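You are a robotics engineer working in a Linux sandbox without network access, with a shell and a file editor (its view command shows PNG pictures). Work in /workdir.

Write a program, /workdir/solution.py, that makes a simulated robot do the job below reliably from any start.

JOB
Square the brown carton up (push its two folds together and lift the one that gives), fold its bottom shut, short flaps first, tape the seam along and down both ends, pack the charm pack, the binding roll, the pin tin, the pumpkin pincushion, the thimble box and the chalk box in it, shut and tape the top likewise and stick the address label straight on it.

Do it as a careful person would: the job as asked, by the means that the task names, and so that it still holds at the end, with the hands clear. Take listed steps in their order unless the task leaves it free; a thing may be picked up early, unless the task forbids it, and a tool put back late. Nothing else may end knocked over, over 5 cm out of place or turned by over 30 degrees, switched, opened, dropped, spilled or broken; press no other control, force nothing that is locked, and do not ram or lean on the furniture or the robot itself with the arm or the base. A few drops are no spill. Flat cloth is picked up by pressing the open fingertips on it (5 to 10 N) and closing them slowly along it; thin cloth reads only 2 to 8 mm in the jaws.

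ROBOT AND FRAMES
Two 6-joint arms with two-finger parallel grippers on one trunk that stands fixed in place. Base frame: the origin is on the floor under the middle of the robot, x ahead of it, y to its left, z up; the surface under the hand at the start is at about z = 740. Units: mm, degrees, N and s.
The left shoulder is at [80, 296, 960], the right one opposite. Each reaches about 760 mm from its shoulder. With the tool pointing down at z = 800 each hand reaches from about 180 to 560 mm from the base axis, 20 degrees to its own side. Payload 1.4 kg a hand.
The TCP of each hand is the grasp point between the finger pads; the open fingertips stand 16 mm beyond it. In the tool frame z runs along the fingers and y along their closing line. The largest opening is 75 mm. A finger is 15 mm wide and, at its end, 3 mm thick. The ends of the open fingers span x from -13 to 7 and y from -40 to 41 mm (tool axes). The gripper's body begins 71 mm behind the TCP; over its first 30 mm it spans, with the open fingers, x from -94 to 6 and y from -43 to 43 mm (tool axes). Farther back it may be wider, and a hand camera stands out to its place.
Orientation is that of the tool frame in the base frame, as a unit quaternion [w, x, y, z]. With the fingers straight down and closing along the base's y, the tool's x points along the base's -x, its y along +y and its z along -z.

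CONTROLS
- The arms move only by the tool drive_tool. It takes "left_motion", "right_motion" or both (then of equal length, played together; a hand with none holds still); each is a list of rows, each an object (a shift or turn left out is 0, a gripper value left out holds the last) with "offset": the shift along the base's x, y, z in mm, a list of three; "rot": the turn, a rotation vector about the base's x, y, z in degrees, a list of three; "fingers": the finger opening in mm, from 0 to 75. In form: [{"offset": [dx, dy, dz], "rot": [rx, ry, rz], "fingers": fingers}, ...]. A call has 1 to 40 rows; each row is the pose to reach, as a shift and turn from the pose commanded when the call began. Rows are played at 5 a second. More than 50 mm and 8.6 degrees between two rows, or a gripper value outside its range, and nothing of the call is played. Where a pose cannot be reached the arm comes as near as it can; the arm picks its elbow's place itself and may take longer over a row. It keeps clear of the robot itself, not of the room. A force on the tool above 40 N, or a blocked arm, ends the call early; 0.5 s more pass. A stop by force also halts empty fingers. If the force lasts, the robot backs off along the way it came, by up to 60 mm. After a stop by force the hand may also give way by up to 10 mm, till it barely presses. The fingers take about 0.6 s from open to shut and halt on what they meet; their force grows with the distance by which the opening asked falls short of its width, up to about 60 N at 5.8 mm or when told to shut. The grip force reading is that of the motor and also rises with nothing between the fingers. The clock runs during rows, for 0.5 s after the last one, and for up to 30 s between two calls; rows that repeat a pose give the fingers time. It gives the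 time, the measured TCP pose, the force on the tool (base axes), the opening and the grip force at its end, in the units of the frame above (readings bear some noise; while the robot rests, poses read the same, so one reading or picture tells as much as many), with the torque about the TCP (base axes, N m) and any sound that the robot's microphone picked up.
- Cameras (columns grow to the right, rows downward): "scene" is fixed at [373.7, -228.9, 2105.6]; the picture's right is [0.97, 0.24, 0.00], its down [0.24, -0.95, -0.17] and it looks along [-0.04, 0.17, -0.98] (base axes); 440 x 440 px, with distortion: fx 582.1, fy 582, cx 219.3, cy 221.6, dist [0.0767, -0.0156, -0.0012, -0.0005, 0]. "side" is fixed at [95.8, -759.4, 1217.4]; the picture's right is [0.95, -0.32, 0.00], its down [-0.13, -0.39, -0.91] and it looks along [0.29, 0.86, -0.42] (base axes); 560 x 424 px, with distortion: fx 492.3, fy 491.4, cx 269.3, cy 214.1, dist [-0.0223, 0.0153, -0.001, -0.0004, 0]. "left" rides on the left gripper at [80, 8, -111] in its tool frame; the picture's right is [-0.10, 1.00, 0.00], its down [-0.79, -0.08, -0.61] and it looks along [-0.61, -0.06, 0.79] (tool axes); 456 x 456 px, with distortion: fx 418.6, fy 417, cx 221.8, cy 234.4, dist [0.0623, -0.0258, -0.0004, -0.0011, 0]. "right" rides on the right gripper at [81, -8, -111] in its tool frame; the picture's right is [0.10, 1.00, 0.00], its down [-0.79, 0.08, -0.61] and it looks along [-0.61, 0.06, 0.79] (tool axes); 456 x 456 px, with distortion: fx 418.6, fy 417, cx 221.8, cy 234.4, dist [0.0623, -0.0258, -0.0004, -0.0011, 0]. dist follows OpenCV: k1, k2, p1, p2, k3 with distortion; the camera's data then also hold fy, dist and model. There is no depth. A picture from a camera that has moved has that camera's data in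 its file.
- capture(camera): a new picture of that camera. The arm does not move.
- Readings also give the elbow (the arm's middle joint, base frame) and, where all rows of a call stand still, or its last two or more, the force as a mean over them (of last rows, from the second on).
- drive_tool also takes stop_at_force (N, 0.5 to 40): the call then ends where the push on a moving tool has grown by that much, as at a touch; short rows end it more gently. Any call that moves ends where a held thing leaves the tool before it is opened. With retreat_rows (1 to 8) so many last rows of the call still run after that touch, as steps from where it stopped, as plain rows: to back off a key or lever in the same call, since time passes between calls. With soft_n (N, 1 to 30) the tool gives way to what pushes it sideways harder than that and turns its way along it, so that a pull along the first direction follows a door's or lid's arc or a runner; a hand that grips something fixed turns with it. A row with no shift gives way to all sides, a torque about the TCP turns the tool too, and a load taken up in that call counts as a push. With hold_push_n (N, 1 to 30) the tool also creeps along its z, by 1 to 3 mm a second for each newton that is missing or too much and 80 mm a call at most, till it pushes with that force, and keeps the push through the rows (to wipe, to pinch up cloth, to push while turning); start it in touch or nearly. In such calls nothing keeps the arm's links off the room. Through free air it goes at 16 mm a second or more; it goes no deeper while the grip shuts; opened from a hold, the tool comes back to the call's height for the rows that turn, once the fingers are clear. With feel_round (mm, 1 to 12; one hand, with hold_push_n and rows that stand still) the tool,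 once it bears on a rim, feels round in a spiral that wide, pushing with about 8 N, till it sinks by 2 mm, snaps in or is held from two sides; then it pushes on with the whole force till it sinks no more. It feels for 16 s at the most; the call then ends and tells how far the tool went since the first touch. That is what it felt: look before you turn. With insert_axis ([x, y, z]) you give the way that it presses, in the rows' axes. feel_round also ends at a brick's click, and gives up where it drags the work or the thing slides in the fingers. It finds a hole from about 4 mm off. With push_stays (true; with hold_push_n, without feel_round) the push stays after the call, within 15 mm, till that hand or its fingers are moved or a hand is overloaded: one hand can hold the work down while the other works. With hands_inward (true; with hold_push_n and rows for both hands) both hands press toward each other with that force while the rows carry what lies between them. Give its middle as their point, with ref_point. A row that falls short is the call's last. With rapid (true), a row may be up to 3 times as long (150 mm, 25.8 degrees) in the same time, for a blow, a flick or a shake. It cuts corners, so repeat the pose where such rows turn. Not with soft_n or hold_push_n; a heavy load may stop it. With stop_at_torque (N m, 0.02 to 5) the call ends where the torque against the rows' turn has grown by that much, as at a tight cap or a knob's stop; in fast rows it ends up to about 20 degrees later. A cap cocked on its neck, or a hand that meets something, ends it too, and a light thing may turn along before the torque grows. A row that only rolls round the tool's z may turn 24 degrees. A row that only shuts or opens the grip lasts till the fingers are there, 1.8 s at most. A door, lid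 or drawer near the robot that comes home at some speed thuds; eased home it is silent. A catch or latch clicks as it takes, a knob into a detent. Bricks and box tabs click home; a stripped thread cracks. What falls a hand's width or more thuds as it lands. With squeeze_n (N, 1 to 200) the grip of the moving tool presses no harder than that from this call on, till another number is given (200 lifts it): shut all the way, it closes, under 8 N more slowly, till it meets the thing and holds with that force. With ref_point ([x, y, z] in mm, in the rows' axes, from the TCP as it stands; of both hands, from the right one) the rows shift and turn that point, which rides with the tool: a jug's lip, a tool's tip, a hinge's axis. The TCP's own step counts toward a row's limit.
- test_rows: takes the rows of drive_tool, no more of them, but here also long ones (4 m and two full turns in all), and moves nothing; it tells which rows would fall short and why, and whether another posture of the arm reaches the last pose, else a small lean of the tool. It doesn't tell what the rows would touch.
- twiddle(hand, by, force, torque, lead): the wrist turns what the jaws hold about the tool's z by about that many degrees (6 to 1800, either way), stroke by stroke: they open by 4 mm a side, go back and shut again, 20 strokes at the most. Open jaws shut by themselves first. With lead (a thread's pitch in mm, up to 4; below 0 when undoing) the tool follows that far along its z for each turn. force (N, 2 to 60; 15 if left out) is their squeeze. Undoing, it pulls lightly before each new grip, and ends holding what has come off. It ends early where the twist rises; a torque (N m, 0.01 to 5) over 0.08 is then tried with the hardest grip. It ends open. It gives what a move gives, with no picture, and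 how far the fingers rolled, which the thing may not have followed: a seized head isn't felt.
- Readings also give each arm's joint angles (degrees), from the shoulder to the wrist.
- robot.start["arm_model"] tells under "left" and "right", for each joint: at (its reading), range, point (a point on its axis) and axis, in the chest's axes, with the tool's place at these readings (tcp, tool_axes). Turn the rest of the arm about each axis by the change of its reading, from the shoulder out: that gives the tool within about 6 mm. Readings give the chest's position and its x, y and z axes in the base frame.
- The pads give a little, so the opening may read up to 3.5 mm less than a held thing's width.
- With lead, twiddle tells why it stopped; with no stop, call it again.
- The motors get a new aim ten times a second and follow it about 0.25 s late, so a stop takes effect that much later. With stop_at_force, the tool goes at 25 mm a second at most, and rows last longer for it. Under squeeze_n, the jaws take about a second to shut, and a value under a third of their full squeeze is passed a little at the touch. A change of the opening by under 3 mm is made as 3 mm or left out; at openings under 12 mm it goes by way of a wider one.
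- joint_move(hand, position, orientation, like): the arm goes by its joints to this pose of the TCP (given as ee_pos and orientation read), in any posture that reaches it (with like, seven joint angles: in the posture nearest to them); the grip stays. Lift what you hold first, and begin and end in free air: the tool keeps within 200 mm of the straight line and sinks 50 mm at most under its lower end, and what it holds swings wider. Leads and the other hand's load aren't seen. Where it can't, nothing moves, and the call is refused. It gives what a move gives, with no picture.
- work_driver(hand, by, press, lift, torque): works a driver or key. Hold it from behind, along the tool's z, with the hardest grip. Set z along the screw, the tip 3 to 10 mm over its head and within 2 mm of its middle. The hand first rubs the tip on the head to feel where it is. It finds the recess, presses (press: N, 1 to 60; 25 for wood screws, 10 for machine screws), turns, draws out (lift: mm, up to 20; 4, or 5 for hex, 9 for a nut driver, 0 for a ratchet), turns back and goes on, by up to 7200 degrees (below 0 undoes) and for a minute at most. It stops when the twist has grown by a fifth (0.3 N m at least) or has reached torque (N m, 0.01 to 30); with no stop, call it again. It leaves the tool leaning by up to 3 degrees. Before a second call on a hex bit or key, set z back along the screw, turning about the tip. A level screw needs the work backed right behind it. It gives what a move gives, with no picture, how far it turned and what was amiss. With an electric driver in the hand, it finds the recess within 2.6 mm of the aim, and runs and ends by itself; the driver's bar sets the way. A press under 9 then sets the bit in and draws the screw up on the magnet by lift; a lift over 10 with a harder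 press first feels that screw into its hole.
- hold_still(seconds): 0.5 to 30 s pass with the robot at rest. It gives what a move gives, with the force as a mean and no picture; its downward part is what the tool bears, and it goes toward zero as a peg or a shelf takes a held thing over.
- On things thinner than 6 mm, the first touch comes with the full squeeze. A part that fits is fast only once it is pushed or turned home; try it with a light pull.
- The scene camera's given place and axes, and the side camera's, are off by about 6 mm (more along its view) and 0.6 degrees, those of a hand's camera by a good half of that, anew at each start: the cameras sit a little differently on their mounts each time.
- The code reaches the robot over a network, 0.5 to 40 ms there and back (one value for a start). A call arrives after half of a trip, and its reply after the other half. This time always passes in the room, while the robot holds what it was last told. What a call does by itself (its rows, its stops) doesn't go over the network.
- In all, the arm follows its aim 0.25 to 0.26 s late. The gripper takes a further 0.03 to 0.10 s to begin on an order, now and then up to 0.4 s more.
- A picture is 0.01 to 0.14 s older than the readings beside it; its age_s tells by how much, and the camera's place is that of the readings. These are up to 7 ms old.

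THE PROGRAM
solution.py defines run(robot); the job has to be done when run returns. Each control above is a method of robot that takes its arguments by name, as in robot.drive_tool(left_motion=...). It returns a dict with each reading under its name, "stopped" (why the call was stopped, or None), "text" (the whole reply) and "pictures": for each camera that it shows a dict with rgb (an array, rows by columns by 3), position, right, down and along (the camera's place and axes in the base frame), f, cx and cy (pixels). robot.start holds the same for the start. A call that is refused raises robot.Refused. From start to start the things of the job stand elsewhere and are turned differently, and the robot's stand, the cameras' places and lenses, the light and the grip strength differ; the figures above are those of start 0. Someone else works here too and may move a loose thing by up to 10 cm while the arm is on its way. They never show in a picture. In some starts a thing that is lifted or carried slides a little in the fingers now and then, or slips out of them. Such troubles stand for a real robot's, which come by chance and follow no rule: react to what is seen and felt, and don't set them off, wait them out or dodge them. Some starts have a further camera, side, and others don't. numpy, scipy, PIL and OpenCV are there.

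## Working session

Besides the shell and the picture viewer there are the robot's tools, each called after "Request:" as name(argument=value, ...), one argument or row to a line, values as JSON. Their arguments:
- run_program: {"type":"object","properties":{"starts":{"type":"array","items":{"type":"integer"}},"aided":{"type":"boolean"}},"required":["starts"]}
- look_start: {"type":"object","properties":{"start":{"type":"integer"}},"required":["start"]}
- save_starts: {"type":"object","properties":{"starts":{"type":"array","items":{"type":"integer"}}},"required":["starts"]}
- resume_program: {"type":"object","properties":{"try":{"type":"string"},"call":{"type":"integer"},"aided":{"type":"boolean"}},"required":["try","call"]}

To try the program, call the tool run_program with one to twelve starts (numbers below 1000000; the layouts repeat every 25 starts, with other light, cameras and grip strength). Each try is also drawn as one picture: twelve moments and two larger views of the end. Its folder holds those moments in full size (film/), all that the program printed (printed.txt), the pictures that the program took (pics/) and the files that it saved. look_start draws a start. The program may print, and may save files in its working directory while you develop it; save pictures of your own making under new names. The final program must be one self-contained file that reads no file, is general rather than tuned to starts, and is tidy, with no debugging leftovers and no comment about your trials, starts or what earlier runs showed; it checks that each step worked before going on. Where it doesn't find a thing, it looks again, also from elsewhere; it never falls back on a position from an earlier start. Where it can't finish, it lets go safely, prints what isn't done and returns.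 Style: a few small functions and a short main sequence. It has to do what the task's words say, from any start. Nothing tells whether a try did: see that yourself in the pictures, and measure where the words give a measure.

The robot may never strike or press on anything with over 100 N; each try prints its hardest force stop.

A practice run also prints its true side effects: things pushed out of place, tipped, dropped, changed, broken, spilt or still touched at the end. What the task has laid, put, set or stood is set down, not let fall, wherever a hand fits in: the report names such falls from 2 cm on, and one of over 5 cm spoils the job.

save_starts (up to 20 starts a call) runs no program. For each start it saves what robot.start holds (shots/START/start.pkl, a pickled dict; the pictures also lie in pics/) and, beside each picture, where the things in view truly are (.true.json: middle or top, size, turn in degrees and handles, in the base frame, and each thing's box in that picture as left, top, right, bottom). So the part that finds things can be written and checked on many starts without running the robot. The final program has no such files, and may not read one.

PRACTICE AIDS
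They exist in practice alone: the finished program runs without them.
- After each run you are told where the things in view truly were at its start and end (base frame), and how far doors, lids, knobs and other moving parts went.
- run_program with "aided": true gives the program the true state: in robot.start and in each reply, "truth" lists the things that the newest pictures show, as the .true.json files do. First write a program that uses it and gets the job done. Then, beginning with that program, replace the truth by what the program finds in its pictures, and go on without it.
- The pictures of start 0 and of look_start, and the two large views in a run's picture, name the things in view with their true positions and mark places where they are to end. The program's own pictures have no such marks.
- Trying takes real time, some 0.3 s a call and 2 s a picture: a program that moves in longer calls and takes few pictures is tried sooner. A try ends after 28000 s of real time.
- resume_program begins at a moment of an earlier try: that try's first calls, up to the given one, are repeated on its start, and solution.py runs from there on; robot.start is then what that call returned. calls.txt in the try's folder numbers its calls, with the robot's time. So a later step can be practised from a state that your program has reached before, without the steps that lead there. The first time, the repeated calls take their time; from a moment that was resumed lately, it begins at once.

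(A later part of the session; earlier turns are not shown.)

```bash
cd /workdir && ./lg && ./crop '*side' 160 40 300 300 1.2 3
```

```text
runs/024_start0/
fold 9.18305153226715 40 [(array([ 0.1, -0.1, -1. ]), array([-1. , -0.3, -0.1])), (array([ 0. ,  0.2, -1. ]), array([-1. ,  0.1, -0. ]))]
#66 a30 l [346 -11 975] e[1 -3 2] F[-5 6 1] w0 | r [383 -162 975] e[2 2 1] F[2 -4 3] w0 carton[334 -90 861] y-78 t90 BW=94 LB=32 LW=86 RB=31 RW=86
#67 a60 l [348 -29 955] e[0 -4 2] F[-3 5 3] w0 | r [379 -142 954] e[3 5 1] F[1 -2 3] w0 BB=-1 BW=93 LB=61 RB=62
#68 a90 l [349 -33 924] e[0 -4 -5] F[1 -2 2] w0 | r [378 -138 924] e[2 5 -4] F[1 0 5] w0 BW=92 FB=-1 LB=95 LW=87 RB=95 RW=87
#69 a135 l [340 -4 883] e[-7 16 -12] F[2 -4 1] w0 | r [382 -158 889] e[4 -6 -7] F[0 3 2] w0 carton[333 -90 861] y-78 t90 LB=157 LW=85 RB=144 RW=85
#70  l [340 -4 883] e[-7 16 -12] F[2 -4 1] w0 | r [382 -158 889] e[4 -6 -7] F[0 3 2] w0 BW=94
#71 free l [337 17 1031] e[-1 -2 -3] F[-1 0 -1] w0 | r [399 -188 1032] e[12 4 -2] F[-2 0 -1] w0 carton[334 -93 861] y-79 t90 BB=-1 BW=92 LB=81 LW=87 RB=74 RW=87
fold 20.76047965466398 40 [(array([-0.1, -0.7, -0.7]), array([-0.3,  0.7, -0.7])), (array([ 0.4,  0.4, -0.8]), array([ 0.6, -0.8, -0.1]))]
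#74 a30 l [394 -15 957] e[-43 1 -16] F[6 -2 0] w0 | r [351 -54 981] e[15 4 5] F[-2 -1 0] w0 carton[365 -71 861] y-89 t90
#75 a60 l [385 -11 927] e[-35 10 -26] F[2 1 2] w0 | r [348 -59 937] e[-5 -6 -18] F[0 0 2] w0 carton[366 -71 861] y-89 t90 LB=91
#76 a90 l [397 -5 920] e[-18 16 -8] F[1 1 10] w0 | r [327 -74 889] e[-31 -22 -41] F[-2 -1 0] w0 carton[367 -71 861] y-89 t90 FB=4 LB=97
#77 a91 l [398 -5 920] e[-17 16 -7] F[0 3 11] w0 | r [326 -74 889] e[-31 -21 -40] F[0 -1 -1] w0 
#78  l [398 -5 920] e[-17 16 -7] F[0 3 11] w0 | r [326 -74 889] e[-31 -21 -40] F[0 -1 -1] w0 
#79 free l [464 -9 1032] e[0 -1 -1] F[-5 2 -4] w0 | r [309 -66 1033] e[0 0 -3] F[0 0 -1] w0 carton[369 -70 861] y-90 t90 LB=81 RW=87
#80  l [464 -9 1032] e[0 -1 -1] F[-5 2 -4] w0 | r [309 -66 1033] e[0 0 -3] F[0 0 -1] w0 
```

View /workdir/v/a.png

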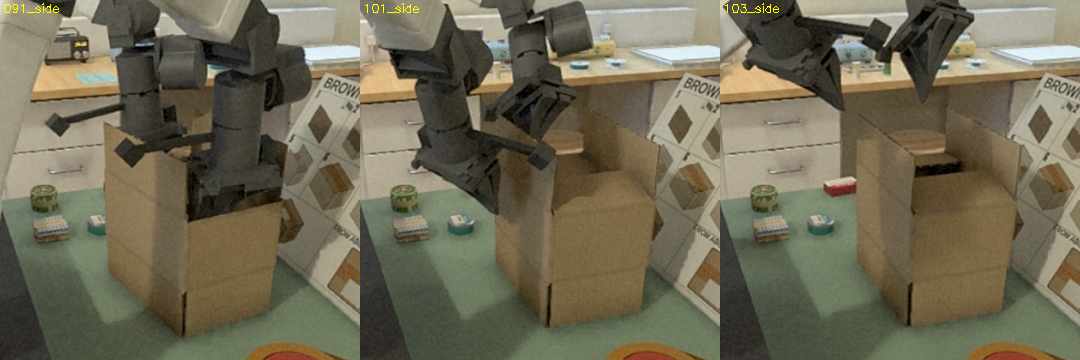

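```bash
cd /workdir && ls
```

```text
__pycache__
ba0.py
ba1.py
cam.py
crop
exp
grid.py
lay.py
lg
mk
mont.py
pics
pl1.py
pl2.py
pl3.py
runs
shots
show
solution.py
src
start0
tr.py
v
```

```bash
cd /workdir && cat src/base.py
```

```text
import functools
import itertools
import math
import re

import cv2
import numpy as np
from scipy.spatial.transform import Rotation

TABLE = 740.0
X, Y, Z = np.eye(3)
SIDE = {"left": 1.0, "right": -1.0}
LIMITS = np.array([[-148, 173], [-88, 118], [20, 175], [-88, 88], [2, 178], [-118, 118]], float)
SAG = np.array([0, 0.055, 0.07, 0.3, 0.9, 0])  # degrees for each N m at a joint
STIFFNESS = np.radians([80, 80, 80, 10, 10, 10])  # N m for each degree that a motor trails its aim


class Failed(Exception):
    """A step could not be done."""


# ---------------------------------------------------------------- geometry

def vec(*a):
    return np.array(a, float)


def norm(v):
    return float(np.linalg.norm(v))


def unit(v):
    return np.asarray(v, float) / norm(v)


def wrap(deg, period=360.0):
    return (deg + period / 2) % period - period / 2


def cos(deg):
    return np.cos(np.radians(deg))


def sin(deg):
    return np.sin(np.radians(deg))


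def heading(v):
    return math.degrees(math.atan2(v[1], v[0]))


def rotmat(v):
    return cv2.Rodrigues(np.radians(np.asarray(v, float)))[0]


def rotvec(R):
    return np.degrees(Rotation.from_matrix(R).as_rotvec())


class Pose:
    """A place and an orientation; pose * pose chains them and pose * points moves points."""

    def __init__(self, p=(0, 0, 0), R=None):
        self.p = np.array(p, float)
        self.R = np.eye(3) if R is None else R

    def __mul__(self, other):
        if isinstance(other, Pose):
            return Pose(self.p + self.R @ other.p, self.R @ other.R)
        return np.asarray(other, float) @ self.R.T + self.p

    def __add__(self, shift):
        return Pose(self.p + shift, self.R)

    def inv(self):
        return Pose(-self.R.T @ self.p, self.R.T)

    def toward(self, other, share):
        return Pose(self.p + share * (other.p - self.p), rotmat(share * rotvec(other.R @ self.R.T)) @ self.R)

    def gap(self, other):
        """Millimetres and degrees to another pose."""
        return norm(other.p - self.p), norm(rotvec(other.R @ self.R.T))


def axes(along, camera_side):
    """Tool axes with the fingers along one direction and the camera toward another."""
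    z = unit(along)
    x = unit(camera_side - z * np.dot(camera_side, z))
    return np.column_stack([x, np.cross(z, x), z])


DOWN = axes(-Z, -X)


# ---------------------------------------------------------------- arm model

def joints(hand, pose):
    """Joint angles for a pose, and by how many degrees they keep inside their ranges."""
    s, R = SIDE[hand], pose.R
    w = pose.p - 166.3 * R[:, 2] - 44.0 * R[:, 0] - vec(60, 300 * s, 960)
    az = math.atan2(w[1], w[0])
    c, n = math.cos(az), math.sin(az)
    A = np.array([[c, n, 0], [-n, c, 0], [0, 0, 1]]) @ R
    yaw = math.asin(max(-1.0, min(1.0, A[1, 2])))
    pitch = math.atan2(-A[2, 2], A[0, 2])
    roll = math.atan2(A[1, 0], A[1, 1])
    r = math.hypot(w[0], w[1]) - 20 - 74 * math.cos(pitch)
    h = w[2] + 74 * math.sin(pitch)
    reach = math.hypot(r, h)
    d = min(max(reach, 20.0), 516.0)
    shoulder = math.atan2(r, h) - math.acos((264 ** 2 + d * d - 252.24 ** 2) / (528 * d))
    elbow = math.pi - math.acos((264 ** 2 + 252.24 ** 2 - d * d) / (528 * 252.24)) + 0.24017
    q = np.degrees([-s * az, shoulder, elbow, pitch + math.pi / 2 - shoulder - elbow,
                    math.pi / 2 + s * yaw, -s * roll])
    return q, min((q - LIMITS[:, 0]).min(), (LIMITS[:, 1] - q).min(), 515 - reach)


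def forward(hand, q):
    """The tool's pose at these joint angles, and each joint's point and axis."""
    s = SIDE[hand]
    links = ((vec(60, 300 * s, 960), -s * Z, q[0]), (20 * X, Y, q[1]), (264 * Z, Y, q[2] - 90),
             (vec(245, 0, 60), Y, q[3]), (74 * X, s * Z, q[4] - 90), (0 * X, -s * X, q[5]))
    p, R, points, hinges = np.zeros(3), np.eye(3), [], []
    for shift, axis, angle in links:
        p = p + R @ shift
        points.append(p)
        hinges.append(R @ axis)
        R = R @ rotmat(axis * angle)
    tool = Pose(p + R @ vec(166.3, 0, -44), R @ np.column_stack([-Z, Y, X]))
    return tool, np.array(points), np.array(hinges)


def sag(hand, q):
    """How far each joint gives under the arm's own weight."""
    tool, P, A = forward(hand, q)
    centres = np.array([(P[1] + P[2]) / 2, (P[2] + P[3]) / 2, P[4], P[4] + 20 * tool.R[:, 2], P[4] + 80 * tool.R[:, 2]])
    weights = vec(1.3, 0.9, 0.45, 0.35, 0.6) * 9.81e-3
    moments = np.array([weights[max(j - 1, 0):] @ (centres[max(j - 1, 0):] - P[j]) for j in range(6)])
    return SAG * (moments[:, 0] * A[:, 1] - moments[:, 1] * A[:, 0])


class Arm:
    """One arm, with the errors between what its motors read and where it truly is."""

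    def __init__(self, name):
        self.name = name
        self.errors = np.zeros(15)  # joint offsets, base shift, camera shift, camera turn
        self.push = np.zeros(3)  # the force that the tool is to exert
        self.point = vec(0, 0, 16)  # where on the tool it does so
        self.load = (0.0, np.zeros(3))  # the weight carried, and where on the tool

    def true(self, read):
        q = joints(self.name, read)[0]
        return forward(self.name, q + self.errors[:6] + sag(self.name, q))[0] + self.errors[6:9]

    def angles(self, pose):
        q = joints(self.name, pose + -self.errors[6:9])[0] - self.errors[:6]
        return q - sag(self.name, q)

    def command(self, pose, push):
        """The motor angles to aim at for the soft arm to stand at a pose while it pushes."""
        q = self.angles(pose)
        tool, P, A = forward(self.name, q)
        moments = np.cross(tool * self.point - P, push) + np.cross(tool * self.load[1] - P, Z * self.load[0])
        torques = (moments * A).sum(1) / 1000
        return q + torques / STIFFNESS + torques * SAG

    def margin(self, pose):
        q, room = joints(self.name, pose + -self.errors[6:9])
        q = q - self.errors[:6]
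        return min(room, (q - LIMITS[:, 0]).min(), (LIMITS[:, 1] - q).min())

    def update(self, reply):
        w, x, y, z = reply[self.name + "_orientation"]
        self.read = Pose(reply[self.name + "_ee_pos"], Rotation.from_quat([x, y, z, w]).as_matrix())
        self.force = np.array(reply[self.name + "_wrist_force"])
        self.width = reply[self.name + "_gripper_width"]

    @property
    def pose(self):
        return self.true(self.read)


class Rig:
    """The robot, driven in true poses."""

    def __init__(self, robot):
        self.robot = robot
        self.left, self.right = Arm("left"), Arm("right")
        self.arms = {"left": self.left, "right": self.right}
        self.fixed = {name: np.zeros(6) for name in robot.start["pictures"] if name not in SIDE}
        self.note(robot.start)
        for arm in self.arms.values():
            arm.aim, arm.goal = arm.read, arm.pose

    def note(self, reply):
        self.reply = reply
        for arm in self.arms.values():
            arm.update(reply)

    def play(self, tracks, fingers=None, **options):
        """Plays rows of (pose, push) for each hand; tells whether all of them were played."""
        count = len(next(iter(tracks.values())))
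        for first in range(0, count, 40):
            motions, aims = {}, {}
            for name, track in tracks.items():
                arm = self.arms[name]
                angles = [np.clip(arm.command(*row), *LIMITS.T) for row in track[first:first + 40]]
                aims[name] = [forward(name, q)[0] for q in angles]
                rows = [{"offset": (a.p - arm.aim.p).tolist(), "rot": rotvec(a.R @ arm.aim.R.T).tolist()} for a in aims[name]]
                if fingers and name in fingers:
                    rows[0]["fingers"] = float(fingers[name])
                motions[name + "_motion"] = rows
            self.note(self.robot.drive_tool(**motions, **options))
            short = re.search(r"as far as the arm can: rows? (\d+)", self.reply["text"])
            last = int(short.group(1)) - 1 if short else len(rows) - 1
            for name, track in tracks.items():
                arm = self.arms[name]
                arm.aim, (arm.goal, arm.push) = aims[name][last], track[first + last]
                if self.reply["stopped"]:
                    arm.aim, arm.goal, arm.push = arm.read, arm.pose, np.zeros(3)
            if short or self.reply["stopped"]:
                return False
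        return True

    def move(self, speed=150, spin=36, fingers=None, push=None, rest=1, **goals):
        """Moves the hands in straight lines through their waypoints, in step; a new push builds up on the first leg."""
        ways = {name: goals.pop(name) for name in SIDE if name in goals}
        ways = {name: [self.arms[name].goal] + (w if isinstance(w, list) else [w]) for name, w in ways.items()}
        pushes = {name: (self.arms[name].push, (push or {}).get(name, np.zeros(3))) for name in ways}
        tracks = {name: [] for name in ways}
        for k in range(1, max(map(len, ways.values()))):
            legs = {name: (w[min(k - 1, len(w) - 1)], w[min(k, len(w) - 1)]) for name, w in ways.items()}
            far, angle = np.max([a.gap(b) for a, b in legs.values()], axis=0)
            change = max(norm(b - a) for a, b in pushes.values()) if k == 1 else 0
            rows = max(1, math.ceil(5 * max(far / speed, angle / spin) + change / 4 - 0.01))
            for name, (a, b) in legs.items():
                old, new = pushes[name]
                tracks[name] += [(a.toward(b, s), new if k > 1 else old + s * (new - old)) for s in np.arange(1, rows + 1) / rows]
        return self.play({name: t + t[-1:] * rest for name, t in tracks.items()}, fingers, **goals)

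    def swing(self, fingers=None, speed=220, spin=38, **goals):
        """Moves the hands to their goals by turning each joint evenly."""
        spans = {name: (self.arms[name].angles(self.arms[name].goal), self.arms[name].angles(g)) for name, g in goals.items()}
        rows = 2
        while True:
            tracks = {name: [forward(name, q)[0] for q in np.linspace(a, b, rows + 1)] for name, (a, b) in spans.items()}
            far, angle = np.max([a.gap(b) for t in tracks.values() for a, b in zip(t, t[1:])], axis=0)
            haste = 5 * max(far / speed, angle / spin)
            if haste <= 1:
                break
            rows = math.ceil(rows * haste)
        return self.play({name: [(self.arms[name].true(p), np.zeros(3)) for p in t[1:] + t[-1:]] for name, t in tracks.items()}, fingers)

    def grip(self, rows=2, squeeze=None, **widths):
        options = {} if squeeze is None else {"squeeze_n": squeeze}
        return self.play({name: [(self.arms[name].goal, self.arms[name].push)] * rows for name in widths}, widths, **options)
```

```bash
cd /workdir && cat src/plan.py src/dev.py mk lg crop; cat exp/lib1.py exp/f4.py
```

```text
# ---------------------------------------------------------------- keeping clear

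class Block:
    """A box-shaped obstacle."""

    def __init__(self, pose, size):
        self.pose, self.half = pose, np.asarray(size, float) / 2


def upright(p, yaw=0.0):
    return Pose(p, rotmat(yaw * Z))


def tip(p, R):
    """The tool pose with these axes whose fingertips are at p."""
    return Pose(p - 16 * R[:, 2], R)


@functools.cache
def gripper_balls(width):
    """Balls (x, y, z, radius) that fill the gripper in tool axes, the fingertips first."""
    finger = ((16, 2, (-5, 4)), (0, 4.5, (-19, -8, 2)), (-18, 7.5, (-32, -16, -1)), (-34, 10, (-52, -28, -4)), (-52, 12, (-84, -58, -32, -6)))
    balls = [(x, s * (width / 2 + r), z, r) for z, r, xs in finger for x in xs for s in (1, -1)]
    balls += [(x, y, -68, 13) for x in (-82, -57, -32, -7) for y in (-31, 0, 31)]
    balls += [(-44, 0, z, 31) for z in (-95, -120, -145, -170)]
    return np.array(balls + [(x, 0, -117, 8) for x in (0, 20, 40, 60)] + [(88, 0, -113, 22)], float)


def arm_balls(hand, pose, width):
    """Balls that fill the gripper, the wrist and the arm."""
    q = joints(hand, pose)[0]
    out = vec(cos(q[0]), -SIDE[hand] * sin(q[0]), 0)
    pitch = q[1:4].sum() - 90
    ahead, above = out * cos(pitch) - Z * sin(pitch), out * sin(pitch) + Z * cos(pitch)
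    wrist = pose * vec(-44, 0, -166.3)
    shoulder = vec(60, 300 * SIDE[hand], 960) + 20 * out
    elbow = shoulder + 264 * (out * sin(q[1]) + Z * cos(q[1]))
    shares = np.array([[0], [0.2], [0.4], [0.6], [0.8]])
    links = np.vstack([wrist + 40 * above, wrist + 80 * above, wrist - 37 * ahead,
                       (wrist - 74 * ahead) * (1 - shares) + elbow * shares, elbow * (1 - shares) + shoulder * shares])
    balls = gripper_balls(round(width))
    return np.vstack([pose * balls[:, :3], links]), np.append(balls[:, 3], np.full(len(links), 38))


def distances(points, blocks):
    """Signed distance from each point to the nearest block."""
    p, R, half = (np.array(a) for a in zip(*((b.pose.p, b.pose.R, b.half) for b in blocks)))
    d = np.abs((points - p[:, None]) @ R) - half[:, None]
    return (np.linalg.norm(np.maximum(d, 0), axis=2) + np.minimum(d.max(2), 0)).min(0)


def room(arm, pose, width, blocks, touched=(), other=None):
    """The least that a pose leaves to spare, in degrees of a joint or millimetres; fingers may meet what is touched."""
    least = arm.margin(pose)
    if least < 0:
        return least - 50
    points, radii = arm_balls(arm.name, pose, width)
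    least = min(least, (points[16:, 2] - radii[16:]).min() - TABLE)
    if blocks:
        least = min(least, (distances(points, blocks) - radii).min())
    if touched:
        least = min(least, (distances(points[16:], touched) - radii[16:]).min())
    if other:
        least = min(least, (np.linalg.norm(points[:, None] - other[0], axis=2) - radii[:, None] - other[1]).min())
    return least


def best(options, rate):
    """The option whose worst rating is highest, and that rating; rate yields an option's ratings one by one."""
    winner, record = None, -np.inf
    for option in options:
        worst = np.inf
        for rating in rate(option):
            worst = min(worst, rating)
            if worst <= record:
                break
        else:
            winner, record = option, worst
    return winner, record

import pickle
np.set_printoptions(precision=1, suppress=True, linewidth=200)
_LOG = open('log.txt', 'w') if __name__ != 'x' else None
def log(*a):
    print(*a, file=_LOG, flush=True)
def tape_up(robot):
    orig = robot.drive_tool
    class P:
        n = 0; g = None
        def __getattr__(s, k):
            f = getattr(robot, k)
            if k in ('start', 'Refused'): return f
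            def call(**kw):
                keep(P.g) if P.g else 0
                r = f(**kw); P.n += 1
                odd = [l for l in r['text'].split('\n') if not l.startswith(('t:', 'left_', 'right_', 'chest', 'left joints', 'right joints', 'taken', 'truth'))]
                if odd or r['stopped']: log('  #%d' % P.n, k, r['stopped'], odd)
                return r
            return call
    return P()
def dev0(robot):
    g = Rig(tape_up(robot))
    g.fixed = {'scene': vec(1.98+3,.21-2.5,-.03,-.13,-.37,.07), 'side': vec(-1.74+3,-.21-2.5,-1.1,-.02,.3,.17)}
    g.left.errors = vec(-.34,.5,.42,2.96,-.21,1.16, 13.15+3,4.59-2.5,8.8, 1.55,.39,-3.66,.01,-.08,0)
    g.right.errors = vec(-.64,.2,-.5,-3.4,-3.81,-.8, -17.5+1.5,-4.29-2.5,9, -7.3,4.06,1.,.14,.16,-.17)
    g.T = {}; g.pics = []; g.rec = []
    for a in g.arms.values(): a.goal = a.pose
    resume(g)
    return g
SHORT = {'brown carton': 'box'}
def snap(g, *cams, tag='', show=('brown carton',)):
    seen = {}
    for c in cams:
        r = g.robot.capture(camera=c)
        p = dict(r['pictures'][c]); p['name'] = c
        cam = Pose(p['position'], np.column_stack([p['right'], p['down'], p['along']]))
        if c in SIDE:
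            a = g.arms[c]; rel = a.read.inv() * cam
            cam = a.pose * Pose(rel.p + a.errors[9:12], rotmat(a.errors[12:]) @ rel.R); p['tcp'] = (a.pose.p, a.pose.R)
        else: cam = Pose(cam.p + g.fixed[c][:3], rotmat(g.fixed[c][3:]) @ cam.R)
        p['position'] = cam.p; p['right'], p['down'], p['along'] = cam.R.T
        p['hands'] = {h: (m.pose.p, m.pose.R, m.width) for h, m in g.arms.items()}; p['truth'] = r.get('truth'); p['tag'] = tag
        g.pics.append(p)
        seen.update({t['name']: t for t in r.get('truth', [])})
    pickle.dump(g.pics, open('pics.pkl', 'wb'))
    state(g, tag, seen, show)
def state(g, tag='', seen=None, show=('brown carton',)):
    seen = seen or {t['name']: t for t in g.reply.get('truth', [])}
    g.T.update(seen)
    g.rec.append(dict(n=type(g.robot).n, tag=tag, reply={k: v for k, v in g.reply.items() if k != 'pictures'}, seen=seen, **{h: dict(aim=joints(h, m.aim)[0], read=joints(h, m.read)[0], pose=(m.pose.p, m.pose.R), goal=(m.goal.p, m.goal.R), push=m.push) for h, m in g.arms.items()}))
    pickle.dump(g.rec, open('rec.pkl', 'wb'))
    o = []
    for n, t in sorted(seen.items()):
        if 'now' in t: o.append(''.join(w[0] for w in n.split()[2:]).upper().replace('F', 'f', 0)[:2] + '=%d' % t['now'])
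        elif n in show: o.append('%s%s y%d t%d' % (n.split()[-1], np.array(t['centre'], int), t['yaw'], t['tilt']))
    a = ' | '.join('%s %s e%s F%s w%.0f' % (h[0], np.round(m.pose.p).astype(int), np.round(m.pose.p - m.goal.p).astype(int), np.round(m.force).astype(int), m.width) for h, m in g.arms.items())
    old = getattr(g, 'said', []); g.said = o
    log('#%d' % type(g.robot).n, tag, re.sub(r'\[ +', '[', re.sub(' +', ' ', a)), ' '.join(x for x in o if x not in old and not x.endswith(('=0', '=1'))))

import base64, io
RESUME = None
_ST = open('states.bin', 'wb')
class _Pk(pickle.Pickler):
    def persistent_id(s, o):
        if type(o).__module__ == Pose.__module__ and not isinstance(o, type): return (type(o).__name__, dict(o.__dict__))
class _Up(pickle.Unpickler):
    def persistent_load(s, i):
        o = globals()[i[0]].__new__(globals()[i[0]]); o.__dict__.update(i[1]); return o
def keep(g):
    b = io.BytesIO()
    _Pk(b).dump(({h: dict(a.__dict__) for h, a in g.arms.items()}, {k: v for k, v in g.__dict__.items() if k not in ('robot', 'arms', 'left', 'right', 'reply', 'pics', 'rec')}))
    pickle.dump((type(g.robot).n, b.getvalue()), _ST); _ST.flush()
def resume(g):
    P = type(g.robot); P.g = g
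    if RESUME:
        P.n = RESUME[0]
        arms, rest = _Up(io.BytesIO(base64.b64decode(RESUME[1]))).load()
        for h, d in arms.items(): g.arms[h].__dict__.update(d)
        g.__dict__.update(rest)
def looking(hand, target, direction, far, side=-X):
    """tool pose whose camera looks along direction at target; the fingers are opposite to side"""
    R = axes(direction, side) @ rotmat(26 * Y)
    return Pose(np.array(target) - unit(direction) * far - R @ vec(80, 8 * SIDE[hand], -111), R)
#!/usr/bin/env python3
# mk files... [@run:call]
import sys,pickle,base64,glob,os,py_compile
os.chdir('/workdir')
fs=[a for a in sys.argv[1:] if a[0]!='@']
s=''.join(open(f).read() for f in ['src/base.py','src/plan.py','src/dev.py']+fs)
for a in sys.argv[1:]:
    if a[0]=='@':
        r,c=a[1:].split(':'); d=glob.glob(f'runs/{r}*')[0]; f=open(d+'/states.bin','rb'); S={}
        try:
            while 1: n,b=pickle.load(f); S[n]=b
        except EOFError: pass
        s+='\nRESUME = (%s, %r)\n'%(c,base64.b64encode(S[int(c)])); print(d)
open('solution.py','w').write(s); py_compile.compile('solution.py',doraise=True)
#!/bin/bash
cd /workdir; R=$(ls -dt runs/*/ | head -1); echo $R; cat $R/log.txt
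#!/usr/bin/env python3
# crop glob x y w h scale cols : crops of the newest run's pictures -> v/a.png
import sys,glob,os,cv2,numpy as np
os.chdir('/workdir'); R=sorted(glob.glob('runs/*/'),key=os.path.getmtime)[-1]
x,y,w,h=map(int,sys.argv[2:6]); s=float(sys.argv[6]); c=int(sys.argv[7]); skip=int(sys.argv[8]) if len(sys.argv)>8 else 1
o=[]
for f in sorted(glob.glob(R+'pics/'+sys.argv[1]+'.png'))[skip:]:
    i=cv2.resize(cv2.imread(f)[y:y+h,x:x+w],None,fx=s,fy=s,interpolation=cv2.INTER_CUBIC if s>1 else cv2.INTER_AREA); i=(255*(i/255)**.7).astype('uint8')
    cv2.putText(i,f.split('/')[-1][:-4],(3,12),0,.4,(0,255,255)); o.append(i)
while len(o)%c:o.append(o[0]*0)
cv2.imwrite('v/a.png',np.vstack([np.hstack(o[i:i+c]) for i in range(0,len(o),c)]))

def way(*L): return {h:[l[h] for l in L] for h in SIDE}
def attitudes(hand, p, tilts=(10,22,34,46,58), turns=range(-90,91,30), rolls=range(-100,101,20)):
    az = heading(p - vec(60,300*SIDE[hand],0))
    return [rotmat((az+t)*Z) @ rotmat(-a*Y) @ rotmat((r-t)*Z) @ DOWN for a in tilts for t in turns for r in rolls]
def hinge(rim, d):
    """frame on a flap's crease: x outward, z up; d = 0, 180 long flaps; 90, 270 short"""
    return rim * upright((0,0,0), d) * Pose((101,0,-4) if d % 180 else (71,0,0))
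def flap(rim, d, a): return hinge(rim,d) * Pose(R=rotmat(-a*Y))
def flap_block(rim, d, a): return Block(flap(rim,d,a)*Pose(35*Z), (4, 136 if d % 180 else 196, 70))
def pair(g, spots, scenes, width=0):
    """spots: hand -> points; scenes: per point (blocks, touched)"""
    good={}
    for h in SIDE:
        r=[(best([R],lambda R:(room(g.arms[h],tip(p,R),width,*s) for p,s in zip(spots[h],scenes)))[1],k,R) for k,R in enumerate(attitudes(h,spots[h][0]))]
        good[h]=[(v,R,arm_balls(h,tip(spots[h][-2],R),width)) for v,k,R in sorted(r,reverse=True)[:60]]
    def rate(o):
        yield o[0][0]; yield o[1][0]
        (p,r),(q,s)=o[0][2],o[1][2]
        yield (np.linalg.norm(p[:,None]-q,axis=2)-r[:,None]-s).min()*.5
    o,r=best(itertools.product(good['left'],good['right']),rate)
    return dict(left=o[0][1],right=o[1][1]),r
def fold_pair(g, rim, ds, others, end, M):
    def rad(a): return np.interp(a,(0,90),(60,45))
    def spot(d,a,off): return flap(rim,d,a)*vec(5,off*(1 if d==ds['left'] else -1),rad(a))
    A=(-15,0,30,60,90,end)
    scenes=[([flap_block(rim,d+90,others) for d in ds.values()] if others<45 else [],[flap_block(rim,d,max(a,0)) for d in ds.values()]+[flap_block(rim,d,180) for d in (0,90,180,270)]) for a in A]
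    r,off,R=max(((r,off,R) for off in (-40,0,40) for R,r in [pair(g,{h:[spot(d,a,off) for a in A] for h,d in ds.items()},scenes)]),key=lambda x:x[0])
    log('fold',r,off,[(R[h][:,2],R[h][:,0]) for h in R])
    def at(a,dz=0): return {h:tip(spot(d,a,off)+dz*Z,R[h]) for h,d in ds.items()}
    g.swing(**at(-20,40),fingers=dict(left=0,right=0)); g.move(**way(at(-20),at(0)),speed=80)
    for a0,a1 in((0,30),(30,60),(60,90),(90,end)):
        g.play({h:[(at(a)[h],-flap(rim,d,a).R[:,0]*min(a/15,1)*M/rad(a)) for a in np.linspace(a0,a1,7)[1:]] for h,d in ds.items()}); state(g,'a%d'%a1)
    snap(g,'side')
    g.move(**way(at(end),at(90),at(60),at(30,10),at(0,50)),speed=100); state(g,'free')
def run(robot):
    g = dev0(robot)
    rim=upright((403,-77,912),13)
    g.move(left=g.left.goal+100*Z)
    fold_pair(g,rim,dict(left=90,right=270),0,135,260)
    rim=upright((399,-78,912),15)
    fold_pair(g,rim,dict(left=0,right=180),90,91,370)
    snap(g,'side')
    keep(g)
```

```bash
cd /workdir && cat exp/sq.py exp/f2.py exp/t1.py; ls runs; ls exp
```

```text
def run(robot):
    g = dev0(robot)
    RL = axes(vec(0,-.8,-1), -X); RR = axes(vec(0,.1,-1), Y)
    def atl(*p): return Pose(vec(*p) - RL @ vec(0,0,16), RL)
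    def at(*p): return Pose(vec(*p) - RR @ vec(0,0,16), RR)
    x = 325
    g.swing(left=atl(x, 90, 880), right=at(x, -280, 880), fingers=dict(left=0, right=20))
    zl, zr = 743.5, 746.5
    g.move(left=atl(x, 88, 746), right=at(x, -276, zr + 6), speed=80)
    g.move(left=atl(x, 78, zl), right=at(x, -268, zr + 6), push=dict(left=-2*Z)); state(g)
    f = 18
    g.move(left=atl(x, 80, zl), right=at(x, -266, zr + 6), push=dict(left=vec(0,-f,-2-f*.2), right=f*Y)); state(g, 'push%d' % f)
    g.move(right=at(x, -264, zr + 30), push=dict(right=f*Y), speed=30); state(g, 'lift')
    def arc(a, r=140, out=4): return at(x, -121 - r * cos(a) - out, zr + r * sin(a))
    f = 6
    g.move(left=atl(x, 80, zl), right=arc(20), push=dict(left=vec(0,-f,-4), right=f*Y), speed=40); state(g, 'a20')
    g.move(right=arc(30), push=dict(right=f*Y), speed=40); state(g, 'a30')
    g.move(left=atl(x, 80, zl), right=arc(45, 135), push=dict(left=vec(0,-2,-4), right=2*Y), speed=40); state(g, 'a45')
    for a in (60, 75, 90):
        g.move(right=arc(a, 132), speed=60)
    g.robot.hold_still(seconds=30)
    g.move(right=g.right.goal + -110 * Y, speed=40); state(g, 'release after 30s')
    g.robot.hold_still(seconds=30); g.grip(right=60); state(g, 'after 30s more')
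    # straddle the corner
    def strad(a):
        R = axes(vec(0, sin(110 - a / 2 - 30), -cos(110 - a / 2 - 30)), -X)
        return Pose(vec(345, -120 - 140 * cos(a), 746 + 140 * sin(a)) + R[:, 2] * 6, R)
    g.move(right=g.right.goal + vec(0, -30, 30)); g.swing(right=strad(45) + vec(0, -40, 20))
    g.move(right=[strad(40) + vec(0, -40, 0), strad(45)]); snap(g, 'right')
    for a in (70, 90, 105):
        g.move(right=strad(a), push=dict(right=vec(0, 3, -4 if a > 80 else 0)), speed=60); state(g, 'a%d' % a)
    snap(g, 'right', 'side')
    g.move(right=strad(105), push=dict(right=vec(0, 1, -8)))
    g.move(left=[g.left.goal + vec(0, 20, 30), g.left.goal + vec(0, 170, 150)]); state(g, 'left away')
    for a in (120, 135, 145):
        g.move(right=strad(a), push=dict(right=vec(0, 0, -4)), speed=60); state(g, 'a%d' % a)
    snap(g, 'right', 'side')
    g.move(right=[strad(120), strad(100) + 40 * Z, strad(90) + 80 * Z], speed=60)
    snap(g, 'side'); keep(g)

def way(*L): return {h:[l[h] for l in L] for h in SIDE}
def standing(K, K1, lam, sig, cam):
    def hold(deep,a=0,up=0): return Pose((-121,0,72),rotmat(a*Y)) * tip(vec(deep,0,up), axes(vec(cos(sig),sin(sig),0), cam*vec(-sin(sig),cos(sig),0)))
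    def tilted(M,r,foot): return M*Pose(foot,rotmat(r*Y))*Pose((-121,0,72))
    f0,f1=vec(121,0,-72),vec(-72,0,-121)
    return [K*hold(-20,lam,8),K*hold(25,lam,10),tilted(K,lam/2,f0)*hold(27,lam/2,23),tilted(K,lam,f0)*hold(28),tilted(K,lam,f0+15*Z)*hold(28),
      tilted(K1,70,f1+15*Z)*hold(28),tilted(K1,70,f1+Z)*hold(28),tilted(K1,90,f1)*hold(22,-20,-5),tilted(K1,90,f1)*hold(22,-20,-5)+50*Z]
def run(robot):
    g = dev0(robot)
    K=upright((386,-28,813),-3); K1=upright((400,-70,861),15)
    o,r=best(itertools.product((30,),range(-30,76,15),(1,-1)),lambda o:(room(g.right,p,30,[],[Block(K,(102,204,144))] if k<2 else ()) for k,p in enumerate(standing(K,K1,*o))))
    log(o,r)
    if r<2: return
    P=standing(K,K1,*o)
    g.swing(right=P[0]+70*Z,fingers=dict(right=50))
    g.move(right=P[:2],speed=80); snap(g,'side',tag='under')
    g.move(right=P[2:4],speed=60); state(g,'hooked')
    g.grip(rows=4,right=0,squeeze=30); state(g,'gripped')
    for p in P[4:7]: g.move(right=p,speed=80); state(g)
    snap(g,'side')
    g.grip(right=35); g.move(right=P[7:],speed=60); snap(g,'side')
    def hands(z, half, lean=.6):
        return {h:K1*tip(vec(0,s*half,z), axes(vec(0,-s*lean,-1),-X)) for h,s in SIDE.items()}
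    def flap(a,r=55): return hands(47+r*cos(a)+4*sin(a),100-r*sin(a)+4*cos(a))
    g.swing(**hands(170,140),fingers=dict(right=0))
    g.move(**flap(-25))
    for a in (0,20,-20,40,-10,65,0,90,20,115,50,135,60):
        b=getattr(g,'a',-25); g.a=a
        g.move(**way(*[flap(x) for x in np.linspace(b,a,5)[1:]]),speed=50); state(g,'f%d'%a)
        if a==135: snap(g,'side')
    snap(g,'side')
    keep(g)

def run(robot):
    g = dev0(robot)
    RL = axes(vec(0,-.6,-1), -X)
    def atl(*p): return Pose(vec(*p) - RL @ vec(0,0,16), RL)
    gun0 = Pose((382,-363,769), rotmat(10*Z))
    hold = Pose((-85,-17,0), DOWN)
    g.move(left=g.left.goal+60*Z)
    g.swing(left=atl(352,30,930), right=gun0*hold+140*Z, fingers=dict(left=0,right=55))
    g.move(right=gun0*hold+2*Z, speed=100); state(g,'at')
    g.grip(rows=4,right=0); state(g,'gripped')
    g.right.load=(3.5, hold.inv()*vec(20,-5,0))
    g.move(right=gun0*hold+60*Z, speed=60); snap(g,'side','right',tag='lifted')
    g.move(left=atl(352,30,888)); g.move(left=atl(352,30,888),push=dict(left=-8*Z)); state(g,'hold')
    roller=vec(141,-50,0); g.right.point=hold.inv()*roller
    def gun(x,y,a,z=815):
        R=rotmat(a*Z); return Pose(vec(x,y,z)-R@roller,R)*hold
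    g.move(right=[gun(480,-260,40,830),gun(400,-200,75),gun(310,-170,110)]); snap(g,'side',tag='near')
    g.move(right=gun(310,-142,110),speed=40); state(g,'touch')
    g.move(right=gun(310,-142,110),push=dict(right=3*Y)); snap(g,'side',tag='press')
    for x in (325,340,355,370,385):
        g.move(right=gun(x,-143,110),push=dict(right=3*Y),speed=40); state(g,'x%d'%x)
    snap(g,'side')
    g.move(right=gun(420,-175,110),speed=40); snap(g,'side','scene',tag='away')
    for a in (80,50,20,0,-20):
        g.move(right=gun(420,-175,a),speed=60); snap(g,'side',tag='a%d'%a)
    keep(g)
003_start0
004_start0
004_start13
005_start0
006_start0
007_start0
008_start0
009_start0
010_start0
011_start0
012_start0
013_start0
014_start0
015_start0
016_start0
017_start0
018_start0
019_start0
020_start0
021_start0
022_start0
023_start0
024_start0
f1.py
f2.py
f3.py
f4.py
lib1.py
shape.py
sq.py
t1.py
t2.py
t3.py
```

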